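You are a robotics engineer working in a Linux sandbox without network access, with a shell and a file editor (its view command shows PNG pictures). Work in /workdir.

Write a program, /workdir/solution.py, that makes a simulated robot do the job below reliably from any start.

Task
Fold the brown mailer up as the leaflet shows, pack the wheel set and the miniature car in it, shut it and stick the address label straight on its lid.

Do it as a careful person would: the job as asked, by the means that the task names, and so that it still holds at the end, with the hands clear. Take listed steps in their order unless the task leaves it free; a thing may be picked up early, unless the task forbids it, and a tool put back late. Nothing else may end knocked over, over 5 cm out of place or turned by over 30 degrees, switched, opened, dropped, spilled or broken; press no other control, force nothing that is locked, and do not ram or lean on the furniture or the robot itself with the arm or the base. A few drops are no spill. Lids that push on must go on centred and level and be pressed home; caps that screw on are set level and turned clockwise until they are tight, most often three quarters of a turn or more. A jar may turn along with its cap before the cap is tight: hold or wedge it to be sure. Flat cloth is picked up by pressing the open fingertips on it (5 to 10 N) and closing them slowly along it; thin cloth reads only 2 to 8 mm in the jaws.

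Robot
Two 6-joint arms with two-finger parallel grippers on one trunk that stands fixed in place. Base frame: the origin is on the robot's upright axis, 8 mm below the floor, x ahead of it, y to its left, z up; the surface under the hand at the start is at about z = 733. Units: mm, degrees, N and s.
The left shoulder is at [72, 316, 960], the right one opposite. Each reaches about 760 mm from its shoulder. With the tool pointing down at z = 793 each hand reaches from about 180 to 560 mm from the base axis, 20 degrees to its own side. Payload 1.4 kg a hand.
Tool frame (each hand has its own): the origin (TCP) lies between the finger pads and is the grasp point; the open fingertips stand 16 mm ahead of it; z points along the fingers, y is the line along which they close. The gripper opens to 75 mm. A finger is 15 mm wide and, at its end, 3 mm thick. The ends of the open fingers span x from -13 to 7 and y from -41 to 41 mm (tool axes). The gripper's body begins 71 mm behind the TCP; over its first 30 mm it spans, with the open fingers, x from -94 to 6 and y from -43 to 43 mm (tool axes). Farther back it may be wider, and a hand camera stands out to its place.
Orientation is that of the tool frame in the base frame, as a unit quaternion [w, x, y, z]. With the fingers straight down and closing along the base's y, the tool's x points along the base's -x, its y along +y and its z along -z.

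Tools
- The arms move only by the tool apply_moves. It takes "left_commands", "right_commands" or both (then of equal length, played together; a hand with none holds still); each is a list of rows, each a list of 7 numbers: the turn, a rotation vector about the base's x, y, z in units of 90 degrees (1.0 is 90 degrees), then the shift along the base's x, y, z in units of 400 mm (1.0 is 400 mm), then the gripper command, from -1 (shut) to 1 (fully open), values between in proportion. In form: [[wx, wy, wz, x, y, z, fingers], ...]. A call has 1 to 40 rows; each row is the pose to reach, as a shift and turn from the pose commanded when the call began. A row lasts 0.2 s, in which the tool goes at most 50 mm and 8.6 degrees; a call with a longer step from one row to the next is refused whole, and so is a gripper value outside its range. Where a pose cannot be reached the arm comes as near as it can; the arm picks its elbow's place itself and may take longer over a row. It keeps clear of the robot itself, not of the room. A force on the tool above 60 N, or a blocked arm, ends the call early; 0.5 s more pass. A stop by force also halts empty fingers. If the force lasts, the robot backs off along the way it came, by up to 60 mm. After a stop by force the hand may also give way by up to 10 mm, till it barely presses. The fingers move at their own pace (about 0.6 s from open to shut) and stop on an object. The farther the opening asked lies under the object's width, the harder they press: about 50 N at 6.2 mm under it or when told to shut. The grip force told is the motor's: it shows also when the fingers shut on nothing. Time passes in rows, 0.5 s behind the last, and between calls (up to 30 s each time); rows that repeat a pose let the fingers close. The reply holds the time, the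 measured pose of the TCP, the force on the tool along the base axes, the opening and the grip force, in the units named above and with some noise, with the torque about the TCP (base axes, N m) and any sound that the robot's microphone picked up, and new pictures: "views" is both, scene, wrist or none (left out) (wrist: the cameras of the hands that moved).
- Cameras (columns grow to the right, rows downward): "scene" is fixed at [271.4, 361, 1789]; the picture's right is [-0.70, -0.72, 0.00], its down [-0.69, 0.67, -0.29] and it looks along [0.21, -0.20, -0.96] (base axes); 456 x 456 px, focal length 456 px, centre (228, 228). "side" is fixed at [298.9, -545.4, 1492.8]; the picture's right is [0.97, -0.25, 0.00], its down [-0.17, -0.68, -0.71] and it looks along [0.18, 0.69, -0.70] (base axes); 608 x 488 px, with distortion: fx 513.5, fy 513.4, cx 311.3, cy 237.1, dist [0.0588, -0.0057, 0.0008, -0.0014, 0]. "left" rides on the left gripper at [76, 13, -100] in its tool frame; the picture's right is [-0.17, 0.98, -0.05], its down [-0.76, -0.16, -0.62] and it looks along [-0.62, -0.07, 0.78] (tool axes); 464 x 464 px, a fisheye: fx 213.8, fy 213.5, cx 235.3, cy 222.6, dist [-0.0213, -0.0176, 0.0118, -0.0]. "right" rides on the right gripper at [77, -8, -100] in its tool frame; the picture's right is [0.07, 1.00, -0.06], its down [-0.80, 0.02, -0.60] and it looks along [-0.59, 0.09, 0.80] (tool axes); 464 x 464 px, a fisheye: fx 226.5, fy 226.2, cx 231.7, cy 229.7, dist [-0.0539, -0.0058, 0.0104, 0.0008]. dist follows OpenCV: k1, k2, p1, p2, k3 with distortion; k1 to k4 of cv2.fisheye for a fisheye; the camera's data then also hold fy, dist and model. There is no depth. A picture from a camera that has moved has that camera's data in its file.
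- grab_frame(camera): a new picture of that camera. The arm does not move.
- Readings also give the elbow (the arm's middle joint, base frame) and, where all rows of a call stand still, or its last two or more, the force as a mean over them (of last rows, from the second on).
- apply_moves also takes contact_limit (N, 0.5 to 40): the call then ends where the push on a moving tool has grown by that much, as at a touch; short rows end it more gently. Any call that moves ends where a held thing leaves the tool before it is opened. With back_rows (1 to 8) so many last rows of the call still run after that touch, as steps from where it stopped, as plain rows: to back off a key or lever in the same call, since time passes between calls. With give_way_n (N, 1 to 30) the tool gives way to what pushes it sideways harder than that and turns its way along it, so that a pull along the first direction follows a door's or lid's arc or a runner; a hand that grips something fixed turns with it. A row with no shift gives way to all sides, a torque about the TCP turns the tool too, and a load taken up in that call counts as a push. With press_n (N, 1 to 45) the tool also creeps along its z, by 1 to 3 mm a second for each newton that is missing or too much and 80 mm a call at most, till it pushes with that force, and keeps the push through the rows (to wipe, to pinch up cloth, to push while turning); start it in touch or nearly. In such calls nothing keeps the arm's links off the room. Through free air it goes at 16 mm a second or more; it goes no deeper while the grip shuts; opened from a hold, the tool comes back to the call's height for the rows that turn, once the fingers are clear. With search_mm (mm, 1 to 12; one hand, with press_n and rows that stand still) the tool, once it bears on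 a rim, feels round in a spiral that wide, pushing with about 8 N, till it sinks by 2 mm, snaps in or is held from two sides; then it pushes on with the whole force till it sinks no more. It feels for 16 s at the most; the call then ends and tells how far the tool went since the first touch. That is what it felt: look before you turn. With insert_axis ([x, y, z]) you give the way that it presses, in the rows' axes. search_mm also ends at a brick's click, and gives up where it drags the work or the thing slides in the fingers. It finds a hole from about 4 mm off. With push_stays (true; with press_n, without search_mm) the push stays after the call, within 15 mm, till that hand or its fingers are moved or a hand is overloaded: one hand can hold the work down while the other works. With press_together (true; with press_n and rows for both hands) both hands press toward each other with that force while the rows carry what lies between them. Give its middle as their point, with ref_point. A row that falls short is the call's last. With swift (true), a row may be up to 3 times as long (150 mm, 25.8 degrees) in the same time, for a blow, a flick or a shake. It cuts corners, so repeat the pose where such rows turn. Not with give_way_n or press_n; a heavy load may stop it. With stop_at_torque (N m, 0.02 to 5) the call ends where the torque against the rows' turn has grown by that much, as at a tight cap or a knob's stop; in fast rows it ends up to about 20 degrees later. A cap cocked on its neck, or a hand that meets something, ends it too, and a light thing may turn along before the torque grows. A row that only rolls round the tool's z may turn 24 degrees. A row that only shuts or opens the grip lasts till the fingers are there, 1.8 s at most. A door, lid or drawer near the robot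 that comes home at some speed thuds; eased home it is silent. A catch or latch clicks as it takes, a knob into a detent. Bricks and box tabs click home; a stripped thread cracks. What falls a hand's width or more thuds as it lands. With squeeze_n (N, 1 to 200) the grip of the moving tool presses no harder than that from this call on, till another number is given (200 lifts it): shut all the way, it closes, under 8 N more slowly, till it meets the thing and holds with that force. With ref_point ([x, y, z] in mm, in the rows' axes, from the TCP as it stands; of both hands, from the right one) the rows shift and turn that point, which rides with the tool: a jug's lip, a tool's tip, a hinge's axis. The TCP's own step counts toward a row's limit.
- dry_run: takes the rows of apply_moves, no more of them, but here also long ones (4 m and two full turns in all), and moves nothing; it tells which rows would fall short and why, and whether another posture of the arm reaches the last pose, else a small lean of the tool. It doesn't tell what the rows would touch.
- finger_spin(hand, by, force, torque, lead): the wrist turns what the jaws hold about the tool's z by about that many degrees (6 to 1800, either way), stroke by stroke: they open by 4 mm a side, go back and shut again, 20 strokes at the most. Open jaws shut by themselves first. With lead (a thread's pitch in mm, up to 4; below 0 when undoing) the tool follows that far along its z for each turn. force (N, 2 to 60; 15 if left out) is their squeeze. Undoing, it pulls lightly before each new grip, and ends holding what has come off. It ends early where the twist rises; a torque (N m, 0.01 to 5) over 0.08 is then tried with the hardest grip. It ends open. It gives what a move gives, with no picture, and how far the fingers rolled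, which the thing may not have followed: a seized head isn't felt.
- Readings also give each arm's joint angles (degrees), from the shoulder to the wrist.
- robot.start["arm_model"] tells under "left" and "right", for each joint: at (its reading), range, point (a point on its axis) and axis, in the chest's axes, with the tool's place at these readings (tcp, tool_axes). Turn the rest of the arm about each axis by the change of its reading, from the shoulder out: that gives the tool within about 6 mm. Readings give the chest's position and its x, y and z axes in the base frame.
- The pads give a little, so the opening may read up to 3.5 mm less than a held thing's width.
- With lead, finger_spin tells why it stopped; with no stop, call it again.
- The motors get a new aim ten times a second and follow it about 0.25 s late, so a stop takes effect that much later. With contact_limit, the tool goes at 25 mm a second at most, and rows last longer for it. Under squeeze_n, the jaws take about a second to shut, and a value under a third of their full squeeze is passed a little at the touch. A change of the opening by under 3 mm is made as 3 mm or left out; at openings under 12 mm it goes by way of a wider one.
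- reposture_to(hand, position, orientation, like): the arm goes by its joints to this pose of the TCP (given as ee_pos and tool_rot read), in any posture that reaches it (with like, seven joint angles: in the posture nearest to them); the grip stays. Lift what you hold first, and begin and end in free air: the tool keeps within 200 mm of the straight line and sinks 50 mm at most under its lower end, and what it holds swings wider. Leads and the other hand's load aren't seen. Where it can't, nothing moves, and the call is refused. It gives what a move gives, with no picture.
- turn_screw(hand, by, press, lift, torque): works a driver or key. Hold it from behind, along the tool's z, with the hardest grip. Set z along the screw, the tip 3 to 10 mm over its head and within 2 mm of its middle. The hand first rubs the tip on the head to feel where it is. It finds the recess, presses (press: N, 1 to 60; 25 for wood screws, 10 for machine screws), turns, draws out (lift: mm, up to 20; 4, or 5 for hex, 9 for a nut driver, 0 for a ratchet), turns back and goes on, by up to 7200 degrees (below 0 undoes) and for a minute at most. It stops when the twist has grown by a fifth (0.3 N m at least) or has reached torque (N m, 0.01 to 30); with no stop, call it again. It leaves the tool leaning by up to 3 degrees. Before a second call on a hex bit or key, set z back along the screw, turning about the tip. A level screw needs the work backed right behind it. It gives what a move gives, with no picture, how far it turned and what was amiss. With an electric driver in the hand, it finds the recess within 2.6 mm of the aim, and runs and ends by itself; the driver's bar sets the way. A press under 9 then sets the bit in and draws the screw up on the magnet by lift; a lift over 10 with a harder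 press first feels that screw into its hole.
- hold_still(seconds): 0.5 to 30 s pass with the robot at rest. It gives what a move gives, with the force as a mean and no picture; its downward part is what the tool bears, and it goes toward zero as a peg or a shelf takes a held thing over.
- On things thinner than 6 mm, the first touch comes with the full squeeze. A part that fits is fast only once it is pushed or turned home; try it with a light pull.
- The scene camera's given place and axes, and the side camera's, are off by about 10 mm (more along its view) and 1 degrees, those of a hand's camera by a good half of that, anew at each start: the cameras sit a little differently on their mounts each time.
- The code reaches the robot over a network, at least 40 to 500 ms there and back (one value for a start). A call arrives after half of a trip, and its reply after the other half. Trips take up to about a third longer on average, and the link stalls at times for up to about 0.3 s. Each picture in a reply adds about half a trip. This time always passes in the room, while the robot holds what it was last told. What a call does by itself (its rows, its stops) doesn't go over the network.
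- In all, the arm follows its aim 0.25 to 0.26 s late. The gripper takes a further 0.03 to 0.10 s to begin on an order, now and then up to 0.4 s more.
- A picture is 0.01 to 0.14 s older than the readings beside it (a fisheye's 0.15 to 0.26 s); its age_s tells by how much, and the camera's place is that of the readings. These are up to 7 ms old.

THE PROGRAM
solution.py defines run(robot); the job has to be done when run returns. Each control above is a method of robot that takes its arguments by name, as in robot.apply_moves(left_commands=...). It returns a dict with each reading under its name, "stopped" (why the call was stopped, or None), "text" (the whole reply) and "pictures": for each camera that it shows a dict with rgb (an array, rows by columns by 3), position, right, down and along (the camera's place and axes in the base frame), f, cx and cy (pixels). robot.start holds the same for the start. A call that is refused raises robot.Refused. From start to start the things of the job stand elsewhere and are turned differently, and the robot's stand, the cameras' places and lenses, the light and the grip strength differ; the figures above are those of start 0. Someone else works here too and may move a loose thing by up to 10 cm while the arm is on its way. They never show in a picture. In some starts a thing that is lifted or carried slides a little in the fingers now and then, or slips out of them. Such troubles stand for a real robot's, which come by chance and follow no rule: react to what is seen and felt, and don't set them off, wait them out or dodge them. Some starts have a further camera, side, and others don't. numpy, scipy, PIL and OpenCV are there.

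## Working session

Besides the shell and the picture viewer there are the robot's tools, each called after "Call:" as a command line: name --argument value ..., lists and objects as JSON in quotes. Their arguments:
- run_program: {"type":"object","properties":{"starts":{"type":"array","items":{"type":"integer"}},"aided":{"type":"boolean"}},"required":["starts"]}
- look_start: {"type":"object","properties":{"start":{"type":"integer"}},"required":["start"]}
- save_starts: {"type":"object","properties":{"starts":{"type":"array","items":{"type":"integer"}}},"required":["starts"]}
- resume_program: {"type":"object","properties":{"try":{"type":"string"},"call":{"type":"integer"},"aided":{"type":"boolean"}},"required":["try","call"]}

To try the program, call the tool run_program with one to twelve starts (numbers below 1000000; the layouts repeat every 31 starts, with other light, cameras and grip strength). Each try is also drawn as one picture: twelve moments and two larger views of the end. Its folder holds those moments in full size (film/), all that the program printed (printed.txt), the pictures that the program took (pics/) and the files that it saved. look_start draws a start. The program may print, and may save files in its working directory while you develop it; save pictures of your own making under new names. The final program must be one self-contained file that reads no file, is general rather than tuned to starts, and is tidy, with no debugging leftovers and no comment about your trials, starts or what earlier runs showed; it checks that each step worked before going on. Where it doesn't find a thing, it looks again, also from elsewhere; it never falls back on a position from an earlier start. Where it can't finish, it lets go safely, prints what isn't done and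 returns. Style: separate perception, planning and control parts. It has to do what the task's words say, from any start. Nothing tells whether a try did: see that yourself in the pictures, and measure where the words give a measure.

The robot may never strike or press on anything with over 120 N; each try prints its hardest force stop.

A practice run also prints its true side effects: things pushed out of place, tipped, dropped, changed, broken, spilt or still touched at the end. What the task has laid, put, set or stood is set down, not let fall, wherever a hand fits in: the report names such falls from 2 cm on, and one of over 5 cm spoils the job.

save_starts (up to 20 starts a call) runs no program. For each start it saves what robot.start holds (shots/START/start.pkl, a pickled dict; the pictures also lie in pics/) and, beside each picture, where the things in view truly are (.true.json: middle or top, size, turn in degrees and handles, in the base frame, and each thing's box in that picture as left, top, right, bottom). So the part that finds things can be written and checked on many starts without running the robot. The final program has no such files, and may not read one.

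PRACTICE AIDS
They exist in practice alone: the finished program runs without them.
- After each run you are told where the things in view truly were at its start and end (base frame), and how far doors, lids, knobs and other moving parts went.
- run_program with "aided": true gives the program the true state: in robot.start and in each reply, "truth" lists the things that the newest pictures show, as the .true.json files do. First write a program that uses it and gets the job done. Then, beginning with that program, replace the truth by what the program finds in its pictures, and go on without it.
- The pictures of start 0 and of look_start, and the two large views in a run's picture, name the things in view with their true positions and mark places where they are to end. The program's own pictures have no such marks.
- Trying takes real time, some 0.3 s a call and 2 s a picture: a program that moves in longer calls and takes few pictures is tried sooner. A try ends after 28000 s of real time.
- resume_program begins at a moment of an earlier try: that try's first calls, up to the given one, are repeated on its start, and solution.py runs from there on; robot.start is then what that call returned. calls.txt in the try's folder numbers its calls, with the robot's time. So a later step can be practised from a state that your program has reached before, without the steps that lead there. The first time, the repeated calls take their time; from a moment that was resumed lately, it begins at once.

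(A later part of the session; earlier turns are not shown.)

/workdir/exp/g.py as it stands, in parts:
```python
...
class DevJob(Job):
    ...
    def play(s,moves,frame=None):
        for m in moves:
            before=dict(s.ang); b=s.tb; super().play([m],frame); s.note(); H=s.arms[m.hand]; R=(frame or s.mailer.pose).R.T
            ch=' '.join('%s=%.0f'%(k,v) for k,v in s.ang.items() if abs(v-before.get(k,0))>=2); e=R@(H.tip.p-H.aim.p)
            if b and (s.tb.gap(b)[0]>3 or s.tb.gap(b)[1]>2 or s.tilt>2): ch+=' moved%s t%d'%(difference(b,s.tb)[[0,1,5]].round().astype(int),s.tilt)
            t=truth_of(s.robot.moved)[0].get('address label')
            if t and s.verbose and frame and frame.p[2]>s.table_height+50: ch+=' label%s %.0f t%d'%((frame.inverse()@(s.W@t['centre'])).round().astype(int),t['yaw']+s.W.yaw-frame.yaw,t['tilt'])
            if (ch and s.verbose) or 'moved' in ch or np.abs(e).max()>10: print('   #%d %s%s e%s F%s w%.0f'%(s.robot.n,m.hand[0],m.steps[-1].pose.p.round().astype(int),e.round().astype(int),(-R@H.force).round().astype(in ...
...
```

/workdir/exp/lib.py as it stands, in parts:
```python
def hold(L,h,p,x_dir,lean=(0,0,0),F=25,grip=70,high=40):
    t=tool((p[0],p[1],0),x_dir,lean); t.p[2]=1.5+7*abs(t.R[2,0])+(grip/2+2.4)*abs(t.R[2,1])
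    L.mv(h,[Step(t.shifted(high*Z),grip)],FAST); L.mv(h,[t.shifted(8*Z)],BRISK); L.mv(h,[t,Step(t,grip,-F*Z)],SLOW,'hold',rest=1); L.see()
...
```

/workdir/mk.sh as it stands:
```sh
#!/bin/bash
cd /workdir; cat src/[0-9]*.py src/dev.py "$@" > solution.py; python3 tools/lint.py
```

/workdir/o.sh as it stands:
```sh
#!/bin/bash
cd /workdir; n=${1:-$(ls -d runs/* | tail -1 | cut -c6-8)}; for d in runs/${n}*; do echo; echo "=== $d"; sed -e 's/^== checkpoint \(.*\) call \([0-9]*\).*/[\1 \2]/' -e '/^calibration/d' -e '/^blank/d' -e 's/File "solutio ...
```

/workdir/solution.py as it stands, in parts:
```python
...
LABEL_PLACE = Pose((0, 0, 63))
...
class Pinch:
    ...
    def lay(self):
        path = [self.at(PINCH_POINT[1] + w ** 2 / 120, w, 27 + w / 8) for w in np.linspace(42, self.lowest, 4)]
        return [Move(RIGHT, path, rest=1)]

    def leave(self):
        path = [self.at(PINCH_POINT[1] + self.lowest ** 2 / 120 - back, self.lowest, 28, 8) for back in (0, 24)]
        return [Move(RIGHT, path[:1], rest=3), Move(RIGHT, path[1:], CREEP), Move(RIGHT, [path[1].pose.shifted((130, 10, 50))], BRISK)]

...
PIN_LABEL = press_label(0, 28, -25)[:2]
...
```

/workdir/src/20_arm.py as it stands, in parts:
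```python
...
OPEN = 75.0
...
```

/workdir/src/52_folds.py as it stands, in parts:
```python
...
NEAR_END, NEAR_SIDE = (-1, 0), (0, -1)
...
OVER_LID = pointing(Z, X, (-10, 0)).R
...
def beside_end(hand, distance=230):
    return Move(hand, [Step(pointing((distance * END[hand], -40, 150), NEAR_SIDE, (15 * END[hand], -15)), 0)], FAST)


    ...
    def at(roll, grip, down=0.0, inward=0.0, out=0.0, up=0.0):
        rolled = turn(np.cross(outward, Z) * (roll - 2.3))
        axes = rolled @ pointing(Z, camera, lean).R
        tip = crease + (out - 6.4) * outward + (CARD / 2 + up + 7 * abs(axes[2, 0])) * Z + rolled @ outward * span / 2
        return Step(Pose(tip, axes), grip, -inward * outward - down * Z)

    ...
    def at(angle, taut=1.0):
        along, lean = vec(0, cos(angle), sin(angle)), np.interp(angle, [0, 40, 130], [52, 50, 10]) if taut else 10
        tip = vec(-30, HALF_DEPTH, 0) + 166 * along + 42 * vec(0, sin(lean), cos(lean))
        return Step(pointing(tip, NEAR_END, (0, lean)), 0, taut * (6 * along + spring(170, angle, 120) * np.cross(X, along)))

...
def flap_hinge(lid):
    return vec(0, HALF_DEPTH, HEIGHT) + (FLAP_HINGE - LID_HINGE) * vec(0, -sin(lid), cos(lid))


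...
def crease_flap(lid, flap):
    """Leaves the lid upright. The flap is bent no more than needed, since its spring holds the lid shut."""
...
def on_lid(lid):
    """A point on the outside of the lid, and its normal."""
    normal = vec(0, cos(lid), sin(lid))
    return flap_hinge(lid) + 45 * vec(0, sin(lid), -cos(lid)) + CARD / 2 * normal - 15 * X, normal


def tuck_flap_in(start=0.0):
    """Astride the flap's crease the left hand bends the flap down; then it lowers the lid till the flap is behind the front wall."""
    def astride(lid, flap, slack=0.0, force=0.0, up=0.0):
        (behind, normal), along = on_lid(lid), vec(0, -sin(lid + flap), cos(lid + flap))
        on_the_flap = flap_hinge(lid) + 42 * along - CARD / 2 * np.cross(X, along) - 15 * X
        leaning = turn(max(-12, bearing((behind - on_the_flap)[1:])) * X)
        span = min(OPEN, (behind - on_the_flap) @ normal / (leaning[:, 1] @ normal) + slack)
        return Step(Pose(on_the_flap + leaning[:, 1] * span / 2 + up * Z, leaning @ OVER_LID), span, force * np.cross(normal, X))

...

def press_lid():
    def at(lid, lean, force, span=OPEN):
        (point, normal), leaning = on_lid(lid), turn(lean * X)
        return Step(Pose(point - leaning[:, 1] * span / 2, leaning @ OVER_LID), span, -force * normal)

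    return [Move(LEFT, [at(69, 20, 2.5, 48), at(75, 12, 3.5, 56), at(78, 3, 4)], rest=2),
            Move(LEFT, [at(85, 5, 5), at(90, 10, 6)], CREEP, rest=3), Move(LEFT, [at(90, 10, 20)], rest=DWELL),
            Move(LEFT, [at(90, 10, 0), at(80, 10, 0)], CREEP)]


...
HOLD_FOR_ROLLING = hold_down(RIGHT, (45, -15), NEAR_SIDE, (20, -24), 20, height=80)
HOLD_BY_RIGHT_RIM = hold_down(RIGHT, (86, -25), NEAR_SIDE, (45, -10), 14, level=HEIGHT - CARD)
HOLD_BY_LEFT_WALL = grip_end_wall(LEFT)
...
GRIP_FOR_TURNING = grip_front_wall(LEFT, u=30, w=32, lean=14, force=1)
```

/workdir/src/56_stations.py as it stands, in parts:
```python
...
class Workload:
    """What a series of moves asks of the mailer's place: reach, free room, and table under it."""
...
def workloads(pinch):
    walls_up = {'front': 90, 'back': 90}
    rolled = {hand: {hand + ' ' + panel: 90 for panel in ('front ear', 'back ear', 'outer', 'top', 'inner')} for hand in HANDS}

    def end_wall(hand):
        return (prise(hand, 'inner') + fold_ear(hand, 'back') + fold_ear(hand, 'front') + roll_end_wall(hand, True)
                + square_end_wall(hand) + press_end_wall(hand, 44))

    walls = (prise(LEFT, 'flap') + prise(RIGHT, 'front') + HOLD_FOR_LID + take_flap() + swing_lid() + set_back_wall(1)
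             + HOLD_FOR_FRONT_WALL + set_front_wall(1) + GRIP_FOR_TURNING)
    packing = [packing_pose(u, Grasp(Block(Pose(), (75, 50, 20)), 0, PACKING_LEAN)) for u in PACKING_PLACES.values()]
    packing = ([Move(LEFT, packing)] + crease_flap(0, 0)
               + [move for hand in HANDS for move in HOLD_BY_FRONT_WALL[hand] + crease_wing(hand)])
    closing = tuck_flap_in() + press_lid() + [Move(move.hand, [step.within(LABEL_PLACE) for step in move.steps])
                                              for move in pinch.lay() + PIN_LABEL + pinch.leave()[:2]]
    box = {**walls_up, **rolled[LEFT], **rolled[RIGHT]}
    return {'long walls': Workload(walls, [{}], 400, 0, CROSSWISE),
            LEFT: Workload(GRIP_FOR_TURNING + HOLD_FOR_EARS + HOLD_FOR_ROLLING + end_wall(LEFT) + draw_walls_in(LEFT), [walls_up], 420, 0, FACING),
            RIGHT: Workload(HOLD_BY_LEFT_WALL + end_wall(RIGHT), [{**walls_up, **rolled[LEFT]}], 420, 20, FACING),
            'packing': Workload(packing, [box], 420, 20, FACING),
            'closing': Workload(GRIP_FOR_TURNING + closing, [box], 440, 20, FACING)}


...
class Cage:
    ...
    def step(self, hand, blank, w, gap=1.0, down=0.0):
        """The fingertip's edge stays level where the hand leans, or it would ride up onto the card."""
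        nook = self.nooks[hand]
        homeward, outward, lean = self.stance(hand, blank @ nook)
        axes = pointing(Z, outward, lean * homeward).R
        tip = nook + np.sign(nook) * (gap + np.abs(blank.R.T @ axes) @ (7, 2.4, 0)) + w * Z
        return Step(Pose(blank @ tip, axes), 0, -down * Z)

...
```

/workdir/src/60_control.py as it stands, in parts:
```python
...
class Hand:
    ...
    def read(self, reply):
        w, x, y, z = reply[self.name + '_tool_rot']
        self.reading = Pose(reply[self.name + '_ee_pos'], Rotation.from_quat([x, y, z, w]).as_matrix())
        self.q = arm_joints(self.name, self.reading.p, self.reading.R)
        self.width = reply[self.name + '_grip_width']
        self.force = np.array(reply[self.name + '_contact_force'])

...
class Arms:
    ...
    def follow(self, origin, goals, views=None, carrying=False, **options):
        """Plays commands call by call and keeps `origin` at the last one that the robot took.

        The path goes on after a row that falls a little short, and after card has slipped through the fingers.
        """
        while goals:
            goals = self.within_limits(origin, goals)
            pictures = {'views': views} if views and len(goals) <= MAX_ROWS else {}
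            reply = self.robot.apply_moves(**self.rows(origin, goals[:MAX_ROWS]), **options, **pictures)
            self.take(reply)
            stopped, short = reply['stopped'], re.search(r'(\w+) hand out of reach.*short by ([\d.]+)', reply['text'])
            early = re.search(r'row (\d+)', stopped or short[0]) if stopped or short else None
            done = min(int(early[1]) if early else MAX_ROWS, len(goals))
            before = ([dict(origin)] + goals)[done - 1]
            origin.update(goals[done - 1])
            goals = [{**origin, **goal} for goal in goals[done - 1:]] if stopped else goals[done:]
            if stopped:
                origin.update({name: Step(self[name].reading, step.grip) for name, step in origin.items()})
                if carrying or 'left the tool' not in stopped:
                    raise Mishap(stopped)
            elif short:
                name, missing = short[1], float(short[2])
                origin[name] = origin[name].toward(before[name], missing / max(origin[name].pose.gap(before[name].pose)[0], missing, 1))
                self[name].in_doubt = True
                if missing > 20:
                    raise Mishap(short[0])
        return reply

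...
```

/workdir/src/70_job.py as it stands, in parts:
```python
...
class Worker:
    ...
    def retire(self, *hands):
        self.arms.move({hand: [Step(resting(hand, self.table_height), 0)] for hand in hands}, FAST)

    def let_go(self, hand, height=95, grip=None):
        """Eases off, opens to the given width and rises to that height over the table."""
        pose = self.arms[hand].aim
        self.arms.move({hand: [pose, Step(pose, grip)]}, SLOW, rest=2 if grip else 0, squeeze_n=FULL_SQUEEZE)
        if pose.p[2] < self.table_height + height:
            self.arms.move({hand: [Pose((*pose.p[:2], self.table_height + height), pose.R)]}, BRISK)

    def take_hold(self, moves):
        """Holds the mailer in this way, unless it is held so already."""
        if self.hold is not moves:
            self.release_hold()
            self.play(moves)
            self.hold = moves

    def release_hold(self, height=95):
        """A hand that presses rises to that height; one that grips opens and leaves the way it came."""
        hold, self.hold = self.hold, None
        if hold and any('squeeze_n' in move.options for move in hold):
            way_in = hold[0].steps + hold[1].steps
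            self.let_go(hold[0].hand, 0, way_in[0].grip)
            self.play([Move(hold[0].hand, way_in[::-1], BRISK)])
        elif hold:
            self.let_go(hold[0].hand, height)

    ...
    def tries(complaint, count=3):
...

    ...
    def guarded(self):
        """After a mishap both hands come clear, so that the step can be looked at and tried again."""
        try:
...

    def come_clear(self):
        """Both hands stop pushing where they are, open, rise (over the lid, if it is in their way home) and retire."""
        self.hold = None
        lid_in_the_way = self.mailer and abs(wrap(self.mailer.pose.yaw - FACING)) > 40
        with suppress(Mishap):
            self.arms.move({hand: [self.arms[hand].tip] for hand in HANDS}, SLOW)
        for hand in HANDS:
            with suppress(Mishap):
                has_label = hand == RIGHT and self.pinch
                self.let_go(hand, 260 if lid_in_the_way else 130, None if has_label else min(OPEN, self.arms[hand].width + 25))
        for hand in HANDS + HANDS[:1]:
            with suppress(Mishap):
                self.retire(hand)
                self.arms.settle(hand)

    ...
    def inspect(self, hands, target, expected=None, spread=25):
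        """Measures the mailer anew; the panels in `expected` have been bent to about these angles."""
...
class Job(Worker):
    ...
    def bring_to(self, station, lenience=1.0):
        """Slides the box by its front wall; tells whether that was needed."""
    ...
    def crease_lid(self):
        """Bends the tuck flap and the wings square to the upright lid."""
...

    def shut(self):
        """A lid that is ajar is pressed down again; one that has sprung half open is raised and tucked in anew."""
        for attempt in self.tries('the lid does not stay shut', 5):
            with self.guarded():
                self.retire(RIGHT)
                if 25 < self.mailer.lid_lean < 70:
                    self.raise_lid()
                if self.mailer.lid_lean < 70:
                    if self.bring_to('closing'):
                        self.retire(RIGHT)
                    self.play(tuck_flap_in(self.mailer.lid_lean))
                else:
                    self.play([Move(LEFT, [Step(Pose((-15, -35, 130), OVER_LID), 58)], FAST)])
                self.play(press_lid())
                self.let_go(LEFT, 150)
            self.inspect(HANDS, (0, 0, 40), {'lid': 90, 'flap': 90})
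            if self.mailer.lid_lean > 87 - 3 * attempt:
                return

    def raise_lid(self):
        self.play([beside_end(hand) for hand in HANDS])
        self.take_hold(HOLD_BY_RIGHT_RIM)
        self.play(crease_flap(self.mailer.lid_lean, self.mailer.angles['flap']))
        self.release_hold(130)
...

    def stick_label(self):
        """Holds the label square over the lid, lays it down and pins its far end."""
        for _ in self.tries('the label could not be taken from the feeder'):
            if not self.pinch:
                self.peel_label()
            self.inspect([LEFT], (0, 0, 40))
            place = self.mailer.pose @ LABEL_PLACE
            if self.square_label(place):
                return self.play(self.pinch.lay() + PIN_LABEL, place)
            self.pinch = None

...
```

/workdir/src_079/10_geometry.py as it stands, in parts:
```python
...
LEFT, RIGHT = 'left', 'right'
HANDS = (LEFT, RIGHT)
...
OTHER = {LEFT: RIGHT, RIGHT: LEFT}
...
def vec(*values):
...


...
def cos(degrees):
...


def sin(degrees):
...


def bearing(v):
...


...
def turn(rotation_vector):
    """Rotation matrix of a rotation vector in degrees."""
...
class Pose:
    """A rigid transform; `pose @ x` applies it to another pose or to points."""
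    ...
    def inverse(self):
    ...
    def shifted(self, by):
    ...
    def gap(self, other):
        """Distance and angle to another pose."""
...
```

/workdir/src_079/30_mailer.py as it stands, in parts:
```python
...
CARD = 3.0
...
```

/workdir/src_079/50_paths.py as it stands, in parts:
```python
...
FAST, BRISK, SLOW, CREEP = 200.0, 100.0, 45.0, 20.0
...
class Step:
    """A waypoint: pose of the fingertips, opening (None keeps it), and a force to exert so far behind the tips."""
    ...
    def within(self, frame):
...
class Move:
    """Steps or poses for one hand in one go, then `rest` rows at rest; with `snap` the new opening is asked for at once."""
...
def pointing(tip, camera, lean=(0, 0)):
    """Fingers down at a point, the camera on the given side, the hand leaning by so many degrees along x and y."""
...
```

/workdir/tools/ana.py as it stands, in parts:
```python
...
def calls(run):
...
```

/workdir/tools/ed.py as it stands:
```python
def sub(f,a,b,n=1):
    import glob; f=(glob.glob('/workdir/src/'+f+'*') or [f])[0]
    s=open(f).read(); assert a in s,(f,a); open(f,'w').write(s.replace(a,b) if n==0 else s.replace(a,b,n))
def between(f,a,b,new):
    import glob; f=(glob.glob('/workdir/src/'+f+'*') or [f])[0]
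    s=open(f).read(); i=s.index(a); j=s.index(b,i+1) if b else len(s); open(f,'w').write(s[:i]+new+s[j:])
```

Call:
resume_program --try "080_start47" --call 368 --aided true

```text
start 47: the program ran to its end; ended at 1799 s after 855 calls; force stops 0; side effects: swap box lid is still touched; picture: runs/081_start47/film.png
truly, at the start (base frame, mm): brown mailer middle [341.0, -96.0, 727.0], turned -107.0 degrees; wheel set middle [421.0, 283.0, 734.0], turned -32.0 degrees; brown mailer inside top [345.0, -97.0, 728.0], turned -107.0 degrees; miniature car middle [472.0, 126.0, 736.0], turned -130.0 degrees; address label middle [402.0, -372.0, 800.0], turned -72.0 degrees; brown mailer right back ear middle [390.0, -224.0, 727.0], turned to 0.0 degrees (shut 90.0, open 0.0); brown mailer right outer wall middle [306.0, -211.0, 727.0], turned to -0.0 degrees (shut 90.0, open 0.0); brown mailer right wall top middle [296.0, -244.0, 727.0], turned to 0.0 degrees (shut 90.0, open 0.0); label feeder middle [443.0, -358.0, 763.0], turned -72.0 degrees; brown mailer right inner wall middle [286.0, -277.0, 727.0], turned to 0.0 degrees (shut 90.0, open 0.0); brown mailer right lid wing middle [473.0, -240.0, 727.0], turned to 0.0 degrees (shut 90.0, open 0.0); brown mailer left front ear middle [292.0, 32.0, 727.0], turned to -0.0 degrees (shut 90.0, open 0.0); brown mailer back wall middle [422.0, -120.0, 727.0], turned to -0.0 degrees (shut 90.0, open 0.0); brown mailer right front ear middle [230.0, -176.0, 727.0], turned to -0.0 degrees (shut 90.0, open 0.0); brown mailer lid middle [502.0, -144.0, 727.0], turned to -0.0 degrees (shut 90.0, open 0.0); brown mailer left outer wall middle [375.0, 19.0, 727.0], turned to -0.0 degrees (shut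 90.0, open 0.0)
truly, at the end (base frame, mm): brown mailer middle [296.0, 395.0, 718.0], turned 161.0 degrees; wheel set middle [248.0, 426.0, 712.0], turned -108.0 degrees; brown mailer inside top [294.0, 391.0, 720.0], turned 161.0 degrees; miniature car middle [284.0, 412.0, 726.0], turned 72.0 degrees; address label middle [402.0, -372.0, 800.0], turned -72.0 degrees; brown mailer tuck flap middle [236.0, 384.0, 882.0], turned to 73.0 degrees (shut 90.0, open 0.0); brown mailer lid middle [245.0, 353.0, 825.0], turned to 2.4 degrees (shut 90.0, open 0.0); brown mailer right lid wing middle [184.0, 398.0, 801.0], turned to 92.7 degrees (shut 90.0, open 0.0); brown mailer left lid wing middle [323.0, 351.0, 850.0], turned to 86.4 degrees (shut 90.0, open 0.0); brown mailer left wall top middle [353.0, 372.0, 805.0], turned to 80.1 degrees (shut 90.0, open 0.0); brown mailer right wall top middle [200.0, 424.0, 751.0], turned to 88.3 degrees (shut 90.0, open 0.0); brown mailer front wall middle [303.0, 447.0, 750.0], turned to 90.2 degrees (shut 90.0, open 0.0); brown mailer left inner wall middle [359.0, 372.0, 775.0], turned to 99.2 degrees (shut 90.0, open 0.0); brown mailer right inner wall middle [213.0, 421.0, 723.0], turned to 91.1 degrees (shut 90.0, open 0.0); brown mailer left outer wall middle [366.0, 370.0, 776.0], turned to 89.6 degrees (shut 90.0, open 0.0); brown mailer right outer wall middle [207.0, 423.0, 721.0], turned to 89.6 degrees (shut 90.0, open 0.0)
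truly, parts that move: brown mailer right back ear turns from 90 (shut) to 0 (open) degrees: 0 at the start, 0 to 0 on the way, 0 at the end; brown mailer right outer wall turns from 90 (shut) to 0 (open) degrees: -0 at the start, -0 to 89.6 on the way, 89.6 at the end; brown mailer right wall top turns from 90 (shut) to 0 (open) degrees: 0 at the start, 0 to 89.2 on the way, 88.3 at the end; brown mailer right inner wall turns from 90 (shut) to 0 (open) degrees: 0 at the start, 0 to 91.1 on the way, 91.1 at the end; brown mailer right lid wing turns from 90 (shut) to 0 (open) degrees: 0 at the start, -1.4 to 159.7 on the way, 92.7 at the end; brown mailer left front ear turns from 90 (shut) to 0 (open) degrees: -0 at the start, -0 to 89.5 on the way, 89.5 at the end; brown mailer back wall turns from 90 (shut) to 0 (open) degrees: -0 at the start, -0 to 91.2 on the way, 90.2 at the end; brown mailer right front ear turns from 90 (shut) to 0 (open) degrees: -0 at the start, -0 to 89.5 on the way, 89.5 at the end
```

```bash
cd /workdir && ./o.sh
```

```text
=== runs/081_start47
resumed crease_lid 080_start47 0.30
 #378 l[ -90 -100 102] e[-1 -1 -1] F[-1 0 1] w40 moved[-151 19 8] t0
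 #382 l[-15 15 125] e[-2 6 -3] F[ 0 -1 -2] w50 lid=10 flap=126
 #383 l[-15 -12 97] e[-2 10 4] F[ 0 0 -1] w46 lid=12 lW=87 flap=129 moved[ 1 -26 3] t1
 #384 l[-15 -19 80] e[ 1 11 9] F[-1 -1 -3] w46 lid=27
Backing off: the left hand did not get to its place
 #394 fit 0.17 [39 -9 57] lid=49(5) flap=76(86)
 #396 fit 0.29 [-28 -74 49] lid=25(5) flap=86(82)
#397 right hand out of reach (row 9: meet the robot's body; short by 5.0 mm and 3.0 degrees)
Backing off: right hand out of reach, approached as far as the arm can: row 1 (row 1: the arm would meet the robot's body; short by 22.0
#618 right hand out of reach (row 20: joint 4 at its end (1 is at the shoulder); short by 26.0 mm and 3.0 degrees)
Backing off: right hand out of reach, approached as far as the arm can: row 1 (row 1: joint 4 at its end (1 is at the shoulder); short by 22.0
#946 the right forearm leant on something, up to 48 N; hardest press of base, trunk or arm so far: 49 N
#950 right hand out of reach (row 1: meet the robot's body; short by 30.0 mm and 3.0 degrees); the right forearm leant on som
#951 the right forearm leant on something, up to 47 N; hardest press of base, trunk or arm so far: 49 N
#953 right hand out of reach (row 1: joint 4 at its end (1 is at the shoulder); short by 19.0 mm and 7.0 degrees); the right 
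Backing off: stopped in row 2 (right hand): the arm was blocked (forearm on something outside); the commanded pose is now the measured one
#957 the right forearm leant on something, up to 4 N; hardest press of base, trunk or arm so far: 49 N
#958 hardest press of base, trunk or arm so far: 49 N
 #967 l[-15 45 202] e[1 1 2] F[2 5 2] w62 lid=2 flap=73 moved[-14 -18 -46] t16
 #968 l[-15 15 125] e[ -4 6 -10] F[ 0 -1 0] w51 rW=93 moved[0 0 0] t16
 #969 l[-15 -12 97] e[-3 6 0] F[-1 -1 0] w45 moved[0 0 0] t16
 #970 l[-15 -19 80] e[-2 6 3] F[ 0 0 -1] w48 moved[0 0 0] t16
 #971 l[-15 -41 76] e[-10 -16 -12] F[0 2 0] w75 moved[0 0 0] t16
Backing off: the left hand did not get to its place
 #981 fit 0.31 [-44 -47 139] lid=8(2) flap=102(73)
 #983 fit 0.39 [ 4 -4 177] lid=89(2) flap=67(73)
#984 right hand out of reach (row 10: meet the other arm; short by 12.0 mm and 9.0 degrees); hardest press of base, trunk or 
#987 hardest press of base, trunk or arm so far: 49 N
 #989 fit 0.37 [ -15 4 -168] lid=82(2) flap=87(73) lW=95(86)
#990 right hand out of reach (row 15: meet the robot's body; short by 8.0 mm and 5.0 degrees); hardest press of base, trunk o
Backing off: right hand out of reach, approached as far as the arm can: row 1 (row 1: the arm would meet the robot's body; short by 38.0
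#1216 hardest press of base, trunk or arm so far: 49 N
run | do | tries | <run_path>.Failure: the arms were stopped again and again
```

```bash
cd /workdir && OFF=368 python3 tools/tc.py 081_start47 380 393 | cut -c1-170; python3 - <<'EOF'
exec(open('/workdir/tools/ana.py').read())
C=calls('081_start47')
for n in list(range(397,404))+[450,500,600,612,613,614]:
    name,kw,r=C[n-368]; print(n,name,{k:len(v) for k,v in kw.items() if 'commands' in k},r.get('right_ee_pos'),[l[-110:] for l in r['text'].split('\n') if 'reach' in l])
EOF
```

```text
397 apply_moves {'left_commands': 16, 'right_commands': 16} [167.1, 160.6, 875.2] ["hed as far as the arm can: row 9 (row 9: the arm would meet the robot's body; short by 5.0 mm and 3.0 degrees)"]
398 apply_moves {'left_commands': 8, 'right_commands': 8} [166.8, 160.2, 874.7] ["hed as far as the arm can: row 1 (row 1: the arm would meet the robot's body; short by 7.0 mm and 6.0 degrees)"]
399 apply_moves {'left_commands': 8, 'right_commands': 8} [166.8, 160.2, 874.7] ["hed as far as the arm can: row 1 (row 1: the arm would meet the robot's body; short by 7.0 mm and 5.0 degrees)"]
400 apply_moves {'left_commands': 8, 'right_commands': 8} [166.8, 160.2, 874.7] ["hed as far as the arm can: row 1 (row 1: the arm would meet the robot's body; short by 7.0 mm and 5.0 degrees)"]
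401 apply_moves {'left_commands': 8, 'right_commands': 8} [166.8, 160.2, 874.7] ["hed as far as the arm can: row 1 (row 1: the arm would meet the robot's body; short by 7.0 mm and 5.0 degrees)"]
402 apply_moves {'left_commands': 8, 'right_commands': 8} [166.8, 160.2, 874.7] ["hed as far as the arm can: row 1 (row 1: the arm would meet the robot's body; short by 7.0 mm and 5.0 degrees)"]
403 apply_moves {'left_commands': 8, 'right_commands': 8} [166.8, 160.2, 874.7] ["hed as far as the arm can: row 1 (row 1: the arm would meet the robot's body; short by 7.0 mm and 5.0 degrees)"]
450 apply_moves {'left_commands': 7, 'right_commands': 7} [166.8, 160.2, 874.4] ["ed as far as the arm can: row 1 (row 1: the arm would meet the robot's body; short by 10.0 mm and 8.0 degrees)"]
500 apply_moves {'left_commands': 7, 'right_commands': 7} [166.8, 160.2, 874.4] ["hed as far as the arm can: row 1 (row 1: the arm would meet the robot's body; short by 9.0 mm and 6.0 degrees)"]
600 apply_moves {'left_commands': 6, 'right_commands': 6} [166.7, 160.1, 874.4] ["hed as far as the arm can: row 1 (row 1: the arm would meet the robot's body; short by 6.0 mm and 5.0 degrees)"]
612 apply_moves {'left_commands': 5, 'right_commands': 5} [166.7, 160.1, 874.4] ["ed as far as the arm can: row 1 (row 1: the arm would meet the robot's body; short by 22.0 mm and 5.0 degrees)"]
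613 apply_moves {'left_commands': 4, 'right_commands': 4} [187.8, 157.0, 888.9] []
614 apply_moves {'left_commands': 4} [189.3, 157.1, 889.2] []Traceback (most recent call last):
  File "/workdir/tools/tc.py", line 2, in <module>
    C=calls(sys.argv[1]); a,b=map(int,sys.argv[2:4]); J=job(sys.argv[1]); off=int(os.environ.get('OFF',0)); last=''
                                                        ~~~^^^^^^^^^^^^^
  File "<string>", line 15, in job
IndexError: list index out of range
```

```bash
cd /workdir && sed -i 's/J=job(sys.argv\[1\])/J=job(os.environ.get("JOB",sys.argv[1]))/' tools/tc.py; JOB=080_start47 OFF=368 python3 tools/tc.py 081_start47 380 393 | cut -c1-170
```

```text
380  R[ 612 -323  248] F[2 2 2] w0 box [447, 160, 727] -80 t0 B=90 F=91 flap=61 lO=90 lT=80 lI=99 lW=95 rT=89 rI=90 rW=93
381  L[-14  41 202] F[1 4 1] w62
382  L[-15  20 122] F[ 0 -1 -2] w50 [448, 161, -81 B=91 lid=10 flap=126
383  L[-15  23 101] F[ 0  0 -1] w46 [423, 155, -78 t1 lid=12 flap=129 lW=87
384  L[-13  15  90] F[-1 -1 -3] w46 [425, 154, t0 lid=27 flap=128
385  L[-15  11  88] F[-1  1 -9] w75 [416, 152, -83 lid=9 flap=90 lW=86
386  L[-15  14  91] F[-1  0  0] w75 R[ 623 -262  247] F[-1  0 -1] w0
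387  L[-15  14  91] F[0 0 0] w75
388  L[-17  12 129] F[0 1 2] w75 flap=74
389  R[ 624 -262  246] F[-1 -1 -1] w25
390  L[-16  29 154] F[ 3 -1  0] w56 [217, 518, 821] -140 t13 B=90 F=90 lid=4 flap=78
391  R[640 791 154] F[0 1 0] w0
392  L[-16  29 154] F[-1  0  2] w56
393  L[  1 -42 151] F[0 2 0] w56 R[ 71 137 153] F[-1 -1 -1] w0 [396, 220, 786] -159 t33 B=89 flap=80 rI=91
```

```bash
cd /workdir && cat > /tmp/e3.py <<'EOF'
exec(open('/workdir/tools/ed.py').read())
between('52_','    def astride(lid, flap, slack','def press_lid','''    def astride(lid, flap, radius, slack=0.0, down=1.5, up=0.0):
        (behind, normal), along = on_lid(lid), vec(0, -sin(lid + flap), cos(lid + flap))
        on_the_flap = flap_hinge(lid) + radius * along - CARD / 2 * np.cross(X, along) - 15 * X
        leaning = turn(max(-12, bearing((behind - on_the_flap)[1:])) * X)
        span = min(OPEN, (behind - on_the_flap) @ normal / (leaning[:, 1] @ normal) + slack)
        return Step(Pose(on_the_flap + leaning[:, 1] * span / 2 + up * Z, leaning @ OVER_LID), span,
                    down * np.cross(normal, X) - 2 * (not slack) * normal)

    return [Move(LEFT, [Step(pointing((-170, -20, 230), X, (-30, 0)), OPEN), astride(start, 72, 42, 20, 0, up=25)], FAST),
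            Move(LEFT, [astride(start + 3, 85, 42, 18), astride(8, 105, 42, 12, 2), astride(12, 117, 42, 6, 2.5)]),
            Move(LEFT, [astride(*place) for place in ((20, 118, 42), (35, 118, 42), (50, 118, 40), (64, 118, 36), (72, 108, 31))])]


''')
sub('52_','at(69, 20, 2.5, 48), at(75, 12, 3.5, 56)','at(75, 12, 3.5, 56)')
sub('52_','(45, -10), 14, level','(45, -10), 22, level')
sub('56_','''closing = tuck_flap_in() + press_lid() + [Move(move.hand, [step.within(LABEL_PLACE) for step in move.steps])
                                              for move in pinch.lay() + PIN_LABEL + pinch.leave()[:2]]''',
'''label = [Move(move.hand, [step.within(LABEL_PLACE) for step in move.steps]) for move in pinch.lay() + PIN_LABEL + pinch.leave()[:2]]''')
sub('56_','Workload(GRIP_FOR_TURNING + closing,','Workload(GRIP_FOR_TURNING + HOLD_BY_RIGHT_RIM + tuck_flap_in() + press_lid() + label,')
between('70_','    def shut(self','    def stick_label','''    def shut(self):
        """A lid that is ajar is pressed down again; one that has sprung half open is raised and tucked in anew."""
        for attempt in self.tries('the lid does not stay shut', 5):
            with self.guarded():
                if 25 < self.mailer.lid_lean < 70:
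                    self.work_on_lid(crease_flap(self.mailer.lid_lean, self.mailer.angles['flap']))
                    self.crease_lid()
                if self.mailer.lid_lean < 70:
                    self.bring_to('closing')
                    self.work_on_lid(tuck_flap_in(self.mailer.lid_lean) + press_lid())
                else:
                    self.work_on_lid([Move(LEFT, [Step(Pose((-15, -35, 130), OVER_LID), 56)], FAST)] + press_lid())
            self.inspect(HANDS, (0, 0, 40), {'lid': 90, 'flap': 90})
            if self.mailer.lid_lean > 87 - 3 * attempt:
                return

    def work_on_lid(self, moves):
        self.play([beside_end(hand) for hand in HANDS])
        self.take_hold(HOLD_BY_RIGHT_RIM)
        self.play(moves)
        self.release_hold(130)

''')
sub('52_','''Move(LEFT, [at(90, 10, 0), at(80, 10, 0)], CREEP)]''','''Move(LEFT, [at(90, 10, 0), at(80, 10, 0)], CREEP), Move(LEFT, [at(80, 10, 0).pose.shifted(80 * Z)], BRISK)]''')
# bounded continuation
sub('60_','''        while goals:
            goals = self.within_limits''','''        setbacks = 0
        while goals:
            goals = self.within_limits''')
sub('60_','''            if stopped:
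                origin.update({name: Step(self[name].reading''','''            setbacks += bool(early)
            if stopped:
                origin.update({name: Step(self[name].reading''')
sub('60_',"if carrying or 'left the tool' not in stopped:","if carrying or 'left the tool' not in stopped or setbacks > 12:")
sub('60_',"if missing > 20:","if missing > 20 or setbacks > 12:")
# coming clear
sub('70_','''            way_in = hold[0].steps + hold[1].steps
            self.let_go(hold[0].hand, 0, way_in[0].grip)
            self.play([Move(hold[0].hand, way_in[::-1], BRISK)])
''','''            hand, way_in = hold[0].hand, hold[0].steps + hold[1].steps
            self.let_go(hand, 0, way_in[0].grip)
            self.play([Move(hand, way_in[::-1], BRISK)], self.arms[hand].aim @ way_in[-1].pose.inverse())
''')
between('70_','    def come_clear','        for hand in HANDS + HANDS[:1]','''    def come_clear(self):
        """Both hands stop pushing where they are, open, rise (over the lid, if they are near it) and retire."""
        holder = self.hold[0].hand if self.hold else RIGHT
        with suppress(Mishap):
            self.arms.move({hand: [self.arms[hand].tip] for hand in HANDS}, SLOW)
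        for hand in (OTHER[holder], holder):
            with suppress(Mishap):
                if hand == holder:
                    self.release_hold(0)
            with suppress(Mishap):
                near_lid = self.mailer and self.mailer.angles.get('back', 0) > 30 and self.mailer.pose.gap(self.arms[hand].tip)[0] < 280
                has_label = hand == RIGHT and self.pinch
                self.let_go(hand, 250 if near_lid else 130, None if has_label else min(OPEN, self.arms[hand].width + 25))
''')
EOF
python3 /tmp/e3.py && cat > exp/split.py <<'EOF'
_tuck=tuck_flap_in
def tuck_flap_in(start=0.0):
    m=_tuck(start); return m[:2]+[Move(LEFT,m[2].steps[:3]),Move(LEFT,m[2].steps[3:4]),Move(LEFT,m[2].steps[4:])]
EOF
./mk.sh exp/g.py exp/split.py
```

```text
(no output)
```

Call:
resume_program --try "080_start47" --call 368 --aided true

```text
start 47: the program ran to its end; ended at 1068 s after 59 calls; force stops 0; side effects: none; picture: runs/082_start47/film.png
truly, at the start (base frame, mm): brown mailer middle [341.0, -96.0, 727.0], turned -107.0 degrees; wheel set middle [421.0, 283.0, 734.0], turned -32.0 degrees; brown mailer inside top [345.0, -97.0, 728.0], turned -107.0 degrees; miniature car middle [472.0, 126.0, 736.0], turned -130.0 degrees; address label middle [402.0, -372.0, 800.0], turned -72.0 degrees; brown mailer right back ear middle [390.0, -224.0, 727.0], turned to 0.0 degrees (shut 90.0, open 0.0); brown mailer right outer wall middle [306.0, -211.0, 727.0], turned to -0.0 degrees (shut 90.0, open 0.0); brown mailer right wall top middle [296.0, -244.0, 727.0], turned to 0.0 degrees (shut 90.0, open 0.0); label feeder middle [443.0, -358.0, 763.0], turned -72.0 degrees; brown mailer right inner wall middle [286.0,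 -277.0, 727.0], turned to 0.0 degrees (shut 90.0, open 0.0); brown mailer right lid wing middle [473.0, -240.0, 727.0], turned to 0.0 degrees (shut 90.0, open 0.0); brown mailer left front ear middle [292.0, 32.0, 727.0], turned to -0.0 degrees (shut 90.0, open 0.0); brown mailer back wall middle [422.0, -120.0, 727.0], turned to -0.0 degrees (shut 90.0, open 0.0); brown mailer right front ear middle [230.0, -176.0, 727.0], turned to -0.0 degrees (shut 90.0, open 0.0); brown mailer lid middle [502.0, -144.0, 727.0], turned to -0.0 degrees (shut 90.0, open 0.0); brown mailer left outer wall middle [375.0, 19.0, 727.0], turned to -0.0 degrees (shut 90.0, open 0.0)
truly, at the end (base frame, mm): brown mailer middle [444.0, 163.0, 727.0], turned -80.0 degrees; wheel set middle [447.0, 142.0, 737.0], turned 8.0 degrees; brown mailer inside top [448.0, 164.0, 728.0], turned -80.0 degrees; miniature car middle [431.0, 197.0, 739.0], turned -172.0 degrees; address label middle [402.0, -372.0, 800.0], turned -72.0 degrees; brown mailer right wall top middle [459.0, 79.0, 790.0], turned to 88.9 degrees (shut 90.0, open 0.0); brown mailer left wall top middle [430.0, 247.0, 790.0], turned to 80.5 degrees (shut 90.0, open 0.0); brown mailer right outer wall middle [460.0, 76.0, 758.0], turned to 89.6 degrees (shut 90.0, open 0.0); brown mailer right lid wing middle [459.0, 88.0, 764.0], turned to 92.9 degrees (shut 90.0, open 0.0); brown mailer left outer wall middle [429.0, 250.0, 758.0], turned to 89.6 degrees (shut 90.0, open 0.0); brown mailer left lid wing middle [433.0, 237.0, 764.0], turned to 95.1 degrees (shut 90.0, open 0.0); brown mailer right inner wall middle [458.0, 83.0, 759.0], turned to 90.4 degrees (shut 90.0, open 0.0); brown mailer left inner wall middle [431.0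, 243.0, 760.0], turned to 98.8 degrees (shut 90.0, open 0.0); brown mailer lid middle [445.0, 163.0, 787.0], turned to 91.3 degrees (shut 90.0, open 0.0); brown mailer tuck flap middle [394.0, 154.0, 757.0], turned to 88.2 degrees (shut 90.0, open 0.0); brown mailer front wall middle [391.0, 154.0, 758.0], turned to 89.3 degrees (shut 90.0, open 0.0)
truly, parts that move: brown mailer right back ear turns from 90 (shut) to 0 (open) degrees: 0 at the start, 0 to 0 on the way, 0 at the end; brown mailer right outer wall turns from 90 (shut) to 0 (open) degrees: -0 at the start, -0 to 90.4 on the way, 89.6 at the end; brown mailer right wall top turns from 90 (shut) to 0 (open) degrees: 0 at the start, 0 to 89.1 on the way, 88.9 at the end; brown mailer right inner wall turns from 90 (shut) to 0 (open) degrees: 0 at the start, 0 to 90.4 on the way, 90.4 at the end; brown mailer right lid wing turns from 90 (shut) to 0 (open) degrees: 0 at the start, 0 to 93.1 on the way, 92.9 at the end; brown mailer left front ear turns from 90 (shut) to 0 (open) degrees: -0 at the start, -0 to -0 on the way, -0 at the end; brown mailer back wall turns from 90 (shut) to 0 (open) degrees: -0 at the start, -0 to 91.2 on the way, 91.1 at the end; brown mailer right front ear turns from 90 (shut) to 0 (open) degrees: -0 at the start, -0 to -0 on the way, -0 at the end
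```

```bash
cd /workdir && ./o.sh
```

```text
=== runs/082_start47
resumed crease_lid 080_start47 0.30
 #377 l[ -90 -100 102] e[-1 0 -2] F[-1 -1 1] w40 moved[-150 19 8] t0
Backing off: the right hand did not get to its place
Backing off: the right hand did not get to its place
 #415 l[-15 23 136] e[-2 -1 -1] F[-1 -4 -3] w50 lid=10 flap=115
 #416 l[-15 -13 98] e[-1 3 4] F[ 1 -2 -5] w47 lid=42 flap=119
 #417 l[-15 -19 83] e[-1 5 6] F[ 1 1 -5] w44 lid=54 flap=124
 #418 l[-15 -24 75] e[0 7 6] F[ 2 2 -6] w47 lid=61 flap=120
 #419 l[-15 -41 76] e[-1 8 0] F[ 1 -1 -2] w75 lid=73 flap=102
 #420 l[-15 -42 60] e[-1 8 -1] F[-1 -1 -2] w75 lid=89 flap=91
 #421 l[-15 -42 60] e[-4 5 -6] F[ 0 1 -17] w75 lid=91 flap=88
[shut 427]
```

```bash
cd /workdir && BOTH=1 JOB=080_start47 OFF=368 python3 tools/tc.py 082_start47 379 424 | grep -E "^(38[0-4]|39[5-8]|409|41|42)" | sed 's/ [lr][bf]e=90//g; s/ [lr][OTI]=[0-9]*//g' | cut -c1-150
```

```text
380  l[-230  -44  149] F[-1  0 -1] w0 R[230 -40 148] F[-1  5  0] w0
381  l[-230  -44  149] F[-1  1  0] w0 R[ 86 -26 106] F[ 1 -2  0] w0 B=90
382  l[-230  -44  149] F[-1  1 -1] w0 R[ 84 -28  73] F[ 0  0 -1] w0
383  l[-230  -44  149] F[1 0 0] w0 R[118 -51  -3] F[  1  -3 -12] w0
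384  L[-231  -44  148] F[ 0 -1  0] w0 R[117 -48   1] F[-1  1  0] w0
395  l[-229  -41  150] F[ 1 -1  0] w0 R[229 -40 147] F[0 3 0] w0
396  l[-229  -41  150] F[ 1 -1 -1] w0 R[ 86 -27 105] F[0 1 0] w0 B=90
397  l[-229  -41  150] F[ 1 -2 -1] w0 R[ 85 -28  73] F[-1  1  0] w0
398  l[-228  -41  150] F[ 0 -2 -1] w0 R[118 -53  -3] F[  1  -3 -14] w0 [446,
409  L[-229  -41  149] F[ 2 -3  0] w0 r[152 -20 186] F[ 0  2 -1] w0
410  l[-229  -41  149] F[ 1 -1  0] w0 R[231 -42 148] F[-1  2  1] w0
411  l[-229  -41  149] F[ 0 -1  0] w0 R[ 85 -26 106] F[-1  3  0] w0 B=90
412  l[-229  -41  149] F[ 1 -2  0] w0 R[ 85 -26  75] F[-1  2 -1] w0
413  l[-228  -42  149] F[ 1 -1  0] w0 R[ 90 -31  56] F[ -2   2 -25] w0 160, -81
414  L[-13  45 202] F[1 5 3] w62 r[ 90 -31  56] F[ -1   1 -24] w0
415  L[-14  21 135] F[-1 -4 -3] w50 r[ 90 -31  56] F[ -2   1 -24] w0 B=91 lid=10 flap=115
416  L[-13 -11 102] F[ 1 -2 -5] w47 r[ 90 -31  56] F[ -2   1 -24] w0 lid=42 flap=119
417  L[-13 -15  89] F[ 1  1 -5] w44 r[ 90 -31  56] F[ -2   1 -26] w0 -80 lid=54 flap=124
418  L[-13 -18  81] F[ 2  2 -6] w47 r[ 90 -31  56] F[ -2   2 -25] w0 lid=61 flap=120
419  L[-14 -34  75] F[ 1 -1 -2] w75 r[ 90 -31  56] F[ -2   1 -24] w0 F=90 lid=73 flap=102
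420  L[-14 -36  57] F[-1 -1 -2] w75 r[ 90 -31  56] F[ -1   1 -24] w0 F=89 lid=89 flap=91
421  L[-19 -41  50] F[  0   1 -17] w75 r[ 90 -30  55] F[  0   0 -24] w0 [445, 161, lid=91 flap=88
422  L[-12 -40  69] F[0 2 0] w75 r[ 90 -31  55] F[ -2   0 -24] w0
423  L[-12 -40 148] F[0 1 1] w75 r[ 90 -31  55] F[ -2   0 -25] w0 B=91
424  l[-10 -40 149] F[0 0 1] w75 R[ 88 -26  65] F[ 0 -2  0] w0 [444, 163,
```

```bash
cd /workdir && cat > /tmp/e4.py <<'EOF'
exec(open('/workdir/tools/ed.py').read())
sub('52_','(86, -25), NEAR_SIDE, (45, -10), 22,','(82.5, -25), NEAR_SIDE, (45, -5), 18,')
sub('52_','- 2 * (not slack) * normal','- 3 * (not slack) * normal')
sub('52_','(72, 108, 31))','(74, 110, 30))')
sub('52_','at(75, 12, 3.5, 56), at(78, 3, 4)','at(78, 14, 4, 54), at(80, 3, 4.5)')
EOF
python3 /tmp/e4.py && cat > exp/fail1.py <<'EOF'
_tuck2=tuck_flap_in; _n=[0]
def tuck_flap_in(start=None):
    if start is None: return _tuck2()
    _n[0]+=1
    if _n[0]>1: return _tuck2(start)
    return [Move(LEFT,[Step(pointing((-170,-20,230),X,(-30,0)),0),Step(Pose((-15,75,230),OVER_LID),0)],FAST),Move(LEFT,[Step(Pose(on_lid(l)[0]+4*Y,turn(-15*X)@OVER_LID),0,-2*on_lid(l)[1]) for l in (-5,20,40,60,75)])]
EOF
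./mk.sh exp/g.py exp/split.py exp/fail1.py
```

```text
(no output)
```

Call:
resume_program --try "080_start47" --call 368 --aided true

```text
start 47: the program ran to its end; ended at 1246 s after 123 calls; force stops 0; side effects: swap box flap is still touched; picture: runs/083_start47/film.png
truly, at the start (base frame, mm): brown mailer middle [341.0, -96.0, 727.0], turned -107.0 degrees; wheel set middle [421.0, 283.0, 734.0], turned -32.0 degrees; brown mailer inside top [345.0, -97.0, 728.0], turned -107.0 degrees; miniature car middle [472.0, 126.0, 736.0], turned -130.0 degrees; address label middle [402.0, -372.0, 800.0], turned -72.0 degrees; brown mailer right back ear middle [390.0, -224.0, 727.0], turned to 0.0 degrees (shut 90.0, open 0.0); brown mailer right outer wall middle [306.0, -211.0, 727.0], turned to -0.0 degrees (shut 90.0, open 0.0); brown mailer right wall top middle [296.0, -244.0, 727.0], turned to 0.0 degrees (shut 90.0, open 0.0); label feeder middle [443.0, -358.0, 763.0], turned -72.0 degrees; brown mailer right inner wall middle [286.0, -277.0, 727.0], turned to 0.0 degrees (shut 90.0, open 0.0); brown mailer right lid wing middle [473.0, -240.0, 727.0], turned to 0.0 degrees (shut 90.0, open 0.0); brown mailer left front ear middle [292.0, 32.0, 727.0], turned to -0.0 degrees (shut 90.0, open 0.0); brown mailer back wall middle [422.0, -120.0, 727.0], turned to -0.0 degrees (shut 90.0, open 0.0); brown mailer right front ear middle [230.0, -176.0, 727.0], turned to -0.0 degrees (shut 90.0, open 0.0); brown mailer lid middle [502.0, -144.0, 727.0], turned to -0.0 degrees (shut 90.0, open 0.0); brown mailer left outer wall middle [375.0, 19.0, 727.0], turned to -0.0 degrees (shut 90.0, open 0.0)
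truly, at the end (base frame, mm): brown mailer middle [564.0, 175.0, 727.0], turned -88.0 degrees; wheel set middle [559.0, 150.0, 737.0], turned 1.0 degrees; brown mailer inside top [568.0, 175.0, 728.0], turned -88.0 degrees; miniature car middle [564.0, 215.0, 739.0], turned 178.0 degrees; address label middle [402.0, -372.0, 800.0], turned -72.0 degrees; brown mailer left lid wing middle [588.0, 251.0, 840.0], turned to 95.2 degrees (shut 90.0, open 0.0); brown mailer tuck flap middle [586.0, 176.0, 905.0], turned to 60.2 degrees (shut 90.0, open 0.0); brown mailer left wall top middle [560.0, 260.0, 790.0], turned to 80.4 degrees (shut 90.0, open 0.0); brown mailer lid middle [614.0, 177.0, 842.0], turned to 4.3 degrees (shut 90.0, open 0.0); brown mailer front wall middle [511.0, 173.0, 758.0], turned to 90.5 degrees (shut 90.0, open 0.0); brown mailer left inner wall middle [560.0, 256.0, 760.0], turned to 98.8 degrees (shut 90.0, open 0.0); brown mailer left outer wall middle [560.0, 263.0, 758.0], turned to 89.6 degrees (shut 90.0, open 0.0); brown mailer right lid wing middle [595.0, 100.0, 840.0], turned to 92.7 degrees (shut 90.0, open 0.0); brown mailer back wall middle [618.0, 177.0, 758.0], turned to 89.5 degrees (shut 90.0, open 0.0); brown mailer right wall top middle [568.0, 90.0, 790.0], turned to 89.2 degrees (shut 90.0, open 0.0); brown mailer right inner wall middle [567.0, 94.0, 759.0], turned to 90.1 degrees (shut 90.0, open 0.0)
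truly, parts that move: brown mailer right back ear turns from 90 (shut) to 0 (open) degrees: 0 at the start, 0 to 0 on the way, 0 at the end; brown mailer right outer wall turns from 90 (shut) to 0 (open) degrees: -0 at the start, -0 to 90.4 on the way, 89.6 at the end; brown mailer right wall top turns from 90 (shut) to 0 (open) degrees: 0 at the start, 0 to 89.2 on the way, 89.2 at the end; brown mailer right inner wall turns from 90 (shut) to 0 (open) degrees: 0 at the start, 0 to 90.3 on the way, 90.1 at the end; brown mailer right lid wing turns from 90 (shut) to 0 (open) degrees: 0 at the start, 0 to 93.1 on the way, 92.7 at the end; brown mailer left front ear turns from 90 (shut) to 0 (open) degrees: -0 at the start, -0 to -0 on the way, -0 at the end; brown mailer back wall turns from 90 (shut) to 0 (open) degrees: -0 at the start, -0 to 91.2 on the way, 89.5 at the end; brown mailer right front ear turns from 90 (shut) to 0 (open) degrees: -0 at the start, -0 to -0 on the way, -0 at the end
```

```bash
cd /workdir && ./o.sh
```

```text
=== runs/083_start47
resumed crease_lid 080_start47 0.30
 #377 l[ -90 -100 102] e[-1 0 -2] F[-1 -1 1] w40 moved[-149 17 8] t0
 #385 l[-15 1 81] e[ 1 10 4] F[ 0 -2 -3] w0 lid=64
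 #386 l[-15 -41 74] e[-5 0 -5] F[ 0 1 -1] w75 lid=83 flap=52 moved[-2 -4 2] t0
 #387 l[-15 -42 60] e[-5 2 1] F[ 0 1 -9] w75 lid=86
 #388 l[-15 -42 60] e[-5 0 -1] F[ 1 1 -19] w75 flap=41
 #389 l[-15 -41 70] e[-3 2 -1] F[1 0 0] w75 lid=78 flap=56
 #390 l[-15 -41 150] e[-3 0 -3] F[0 1 1] w75 lid=54
 #401 l[-35 -61 130] e[-1 2 5] F[ 1 1 -2] w50 flap=60
 #419 l[-15 23 136] e[ -2 -14 -1] F[ 0 -1 -2] w50 B=88 lid=32 flap=93
 #420 l[-15 -13 98] e[ -7 -19 -13] F[ 0 1 -2] w46 lid=72 flap=70
 #421 l[-15 -19 83] e[ -6 -17 -14] F[-1 -1 0] w46 lid=82
 #422 l[-15 -24 73] e[ -7 -13 -9] F[ 1 3 -7] w46 lid=84
 #423 l[-15 -41 74] e[-5 -3 -6] F[ 0 0 -3] w75 flap=57
 #424 l[-15 -42 60] e[-4 -2 1] F[ 2 2 -12] w74 flap=46
 #425 l[-15 -42 60] e[-5 -3 -1] F[ 1 4 -21] w75 flap=37
 #426 l[-15 -41 70] e[-2 0 -1] F[ 0 0 -1] w74 lid=79 flap=49
 #427 l[-15 -41 150] e[-2 -1 -2] F[1 3 1] w74 B=91 lid=54 flap=54
 #438 l[-35 -62 128] e[-2 1 5] F[ 0 1 -2] w50 lid=56 flap=62
 #439 l[-35 -62 128] e[-1 1 1] F[1 0 0] w0 lid=54
 #456 l[-15 23 136] e[-3 2 -5] F[0 0 0] w50 lid=44 moved[ 1 6 -3] t0
 #457 l[-15 -13 98] e[ -8 -17 -14] F[-1 -3 0] w46 lid=73
 #458 l[-15 -19 83] e[ -8 -14 -14] F[-1 -1 -1] w46 lid=82
 #459 l[-15 -24 73] e[-8 -9 -9] F[ 0 0 -2] w46 lid=85
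 #460 l[-15 -41 74] e[-6 -1 -6] F[ 2 -1 -4] w75 flap=58
 #461 l[-15 -42 60] e[-6 1 2] F[ 2 0 -9] w75 flap=49
 #462 l[-15 -42 60] e[-7 -1 -2] F[ 1 3 -21] w75 flap=36
 #463 l[-15 -41 70] e[-4 2 0] F[2 1 0] w75 lid=80 flap=49
 #464 l[-15 -41 150] e[-3 1 -2] F[-1 1 2] w75 lid=54 flap=53
 #475 l[-35 -63 127] e[-3 2 3] F[ 0 0 -2] w50 lid=50 flap=56
 #476 l[-35 -63 127] e[ 0 -1 5] F[ 0 0 -1] w2 lid=58 flap=26 moved[-3 7 -3] t5
Backing off: the left hand did not get to its place
 #489 fit 0.56 [-289 26 -4] lid=75(3) flap=86(46)
 #491 fit 0.61 [-346 18 -13] lid=93(4) flap=88(60)
[shut 491]
```

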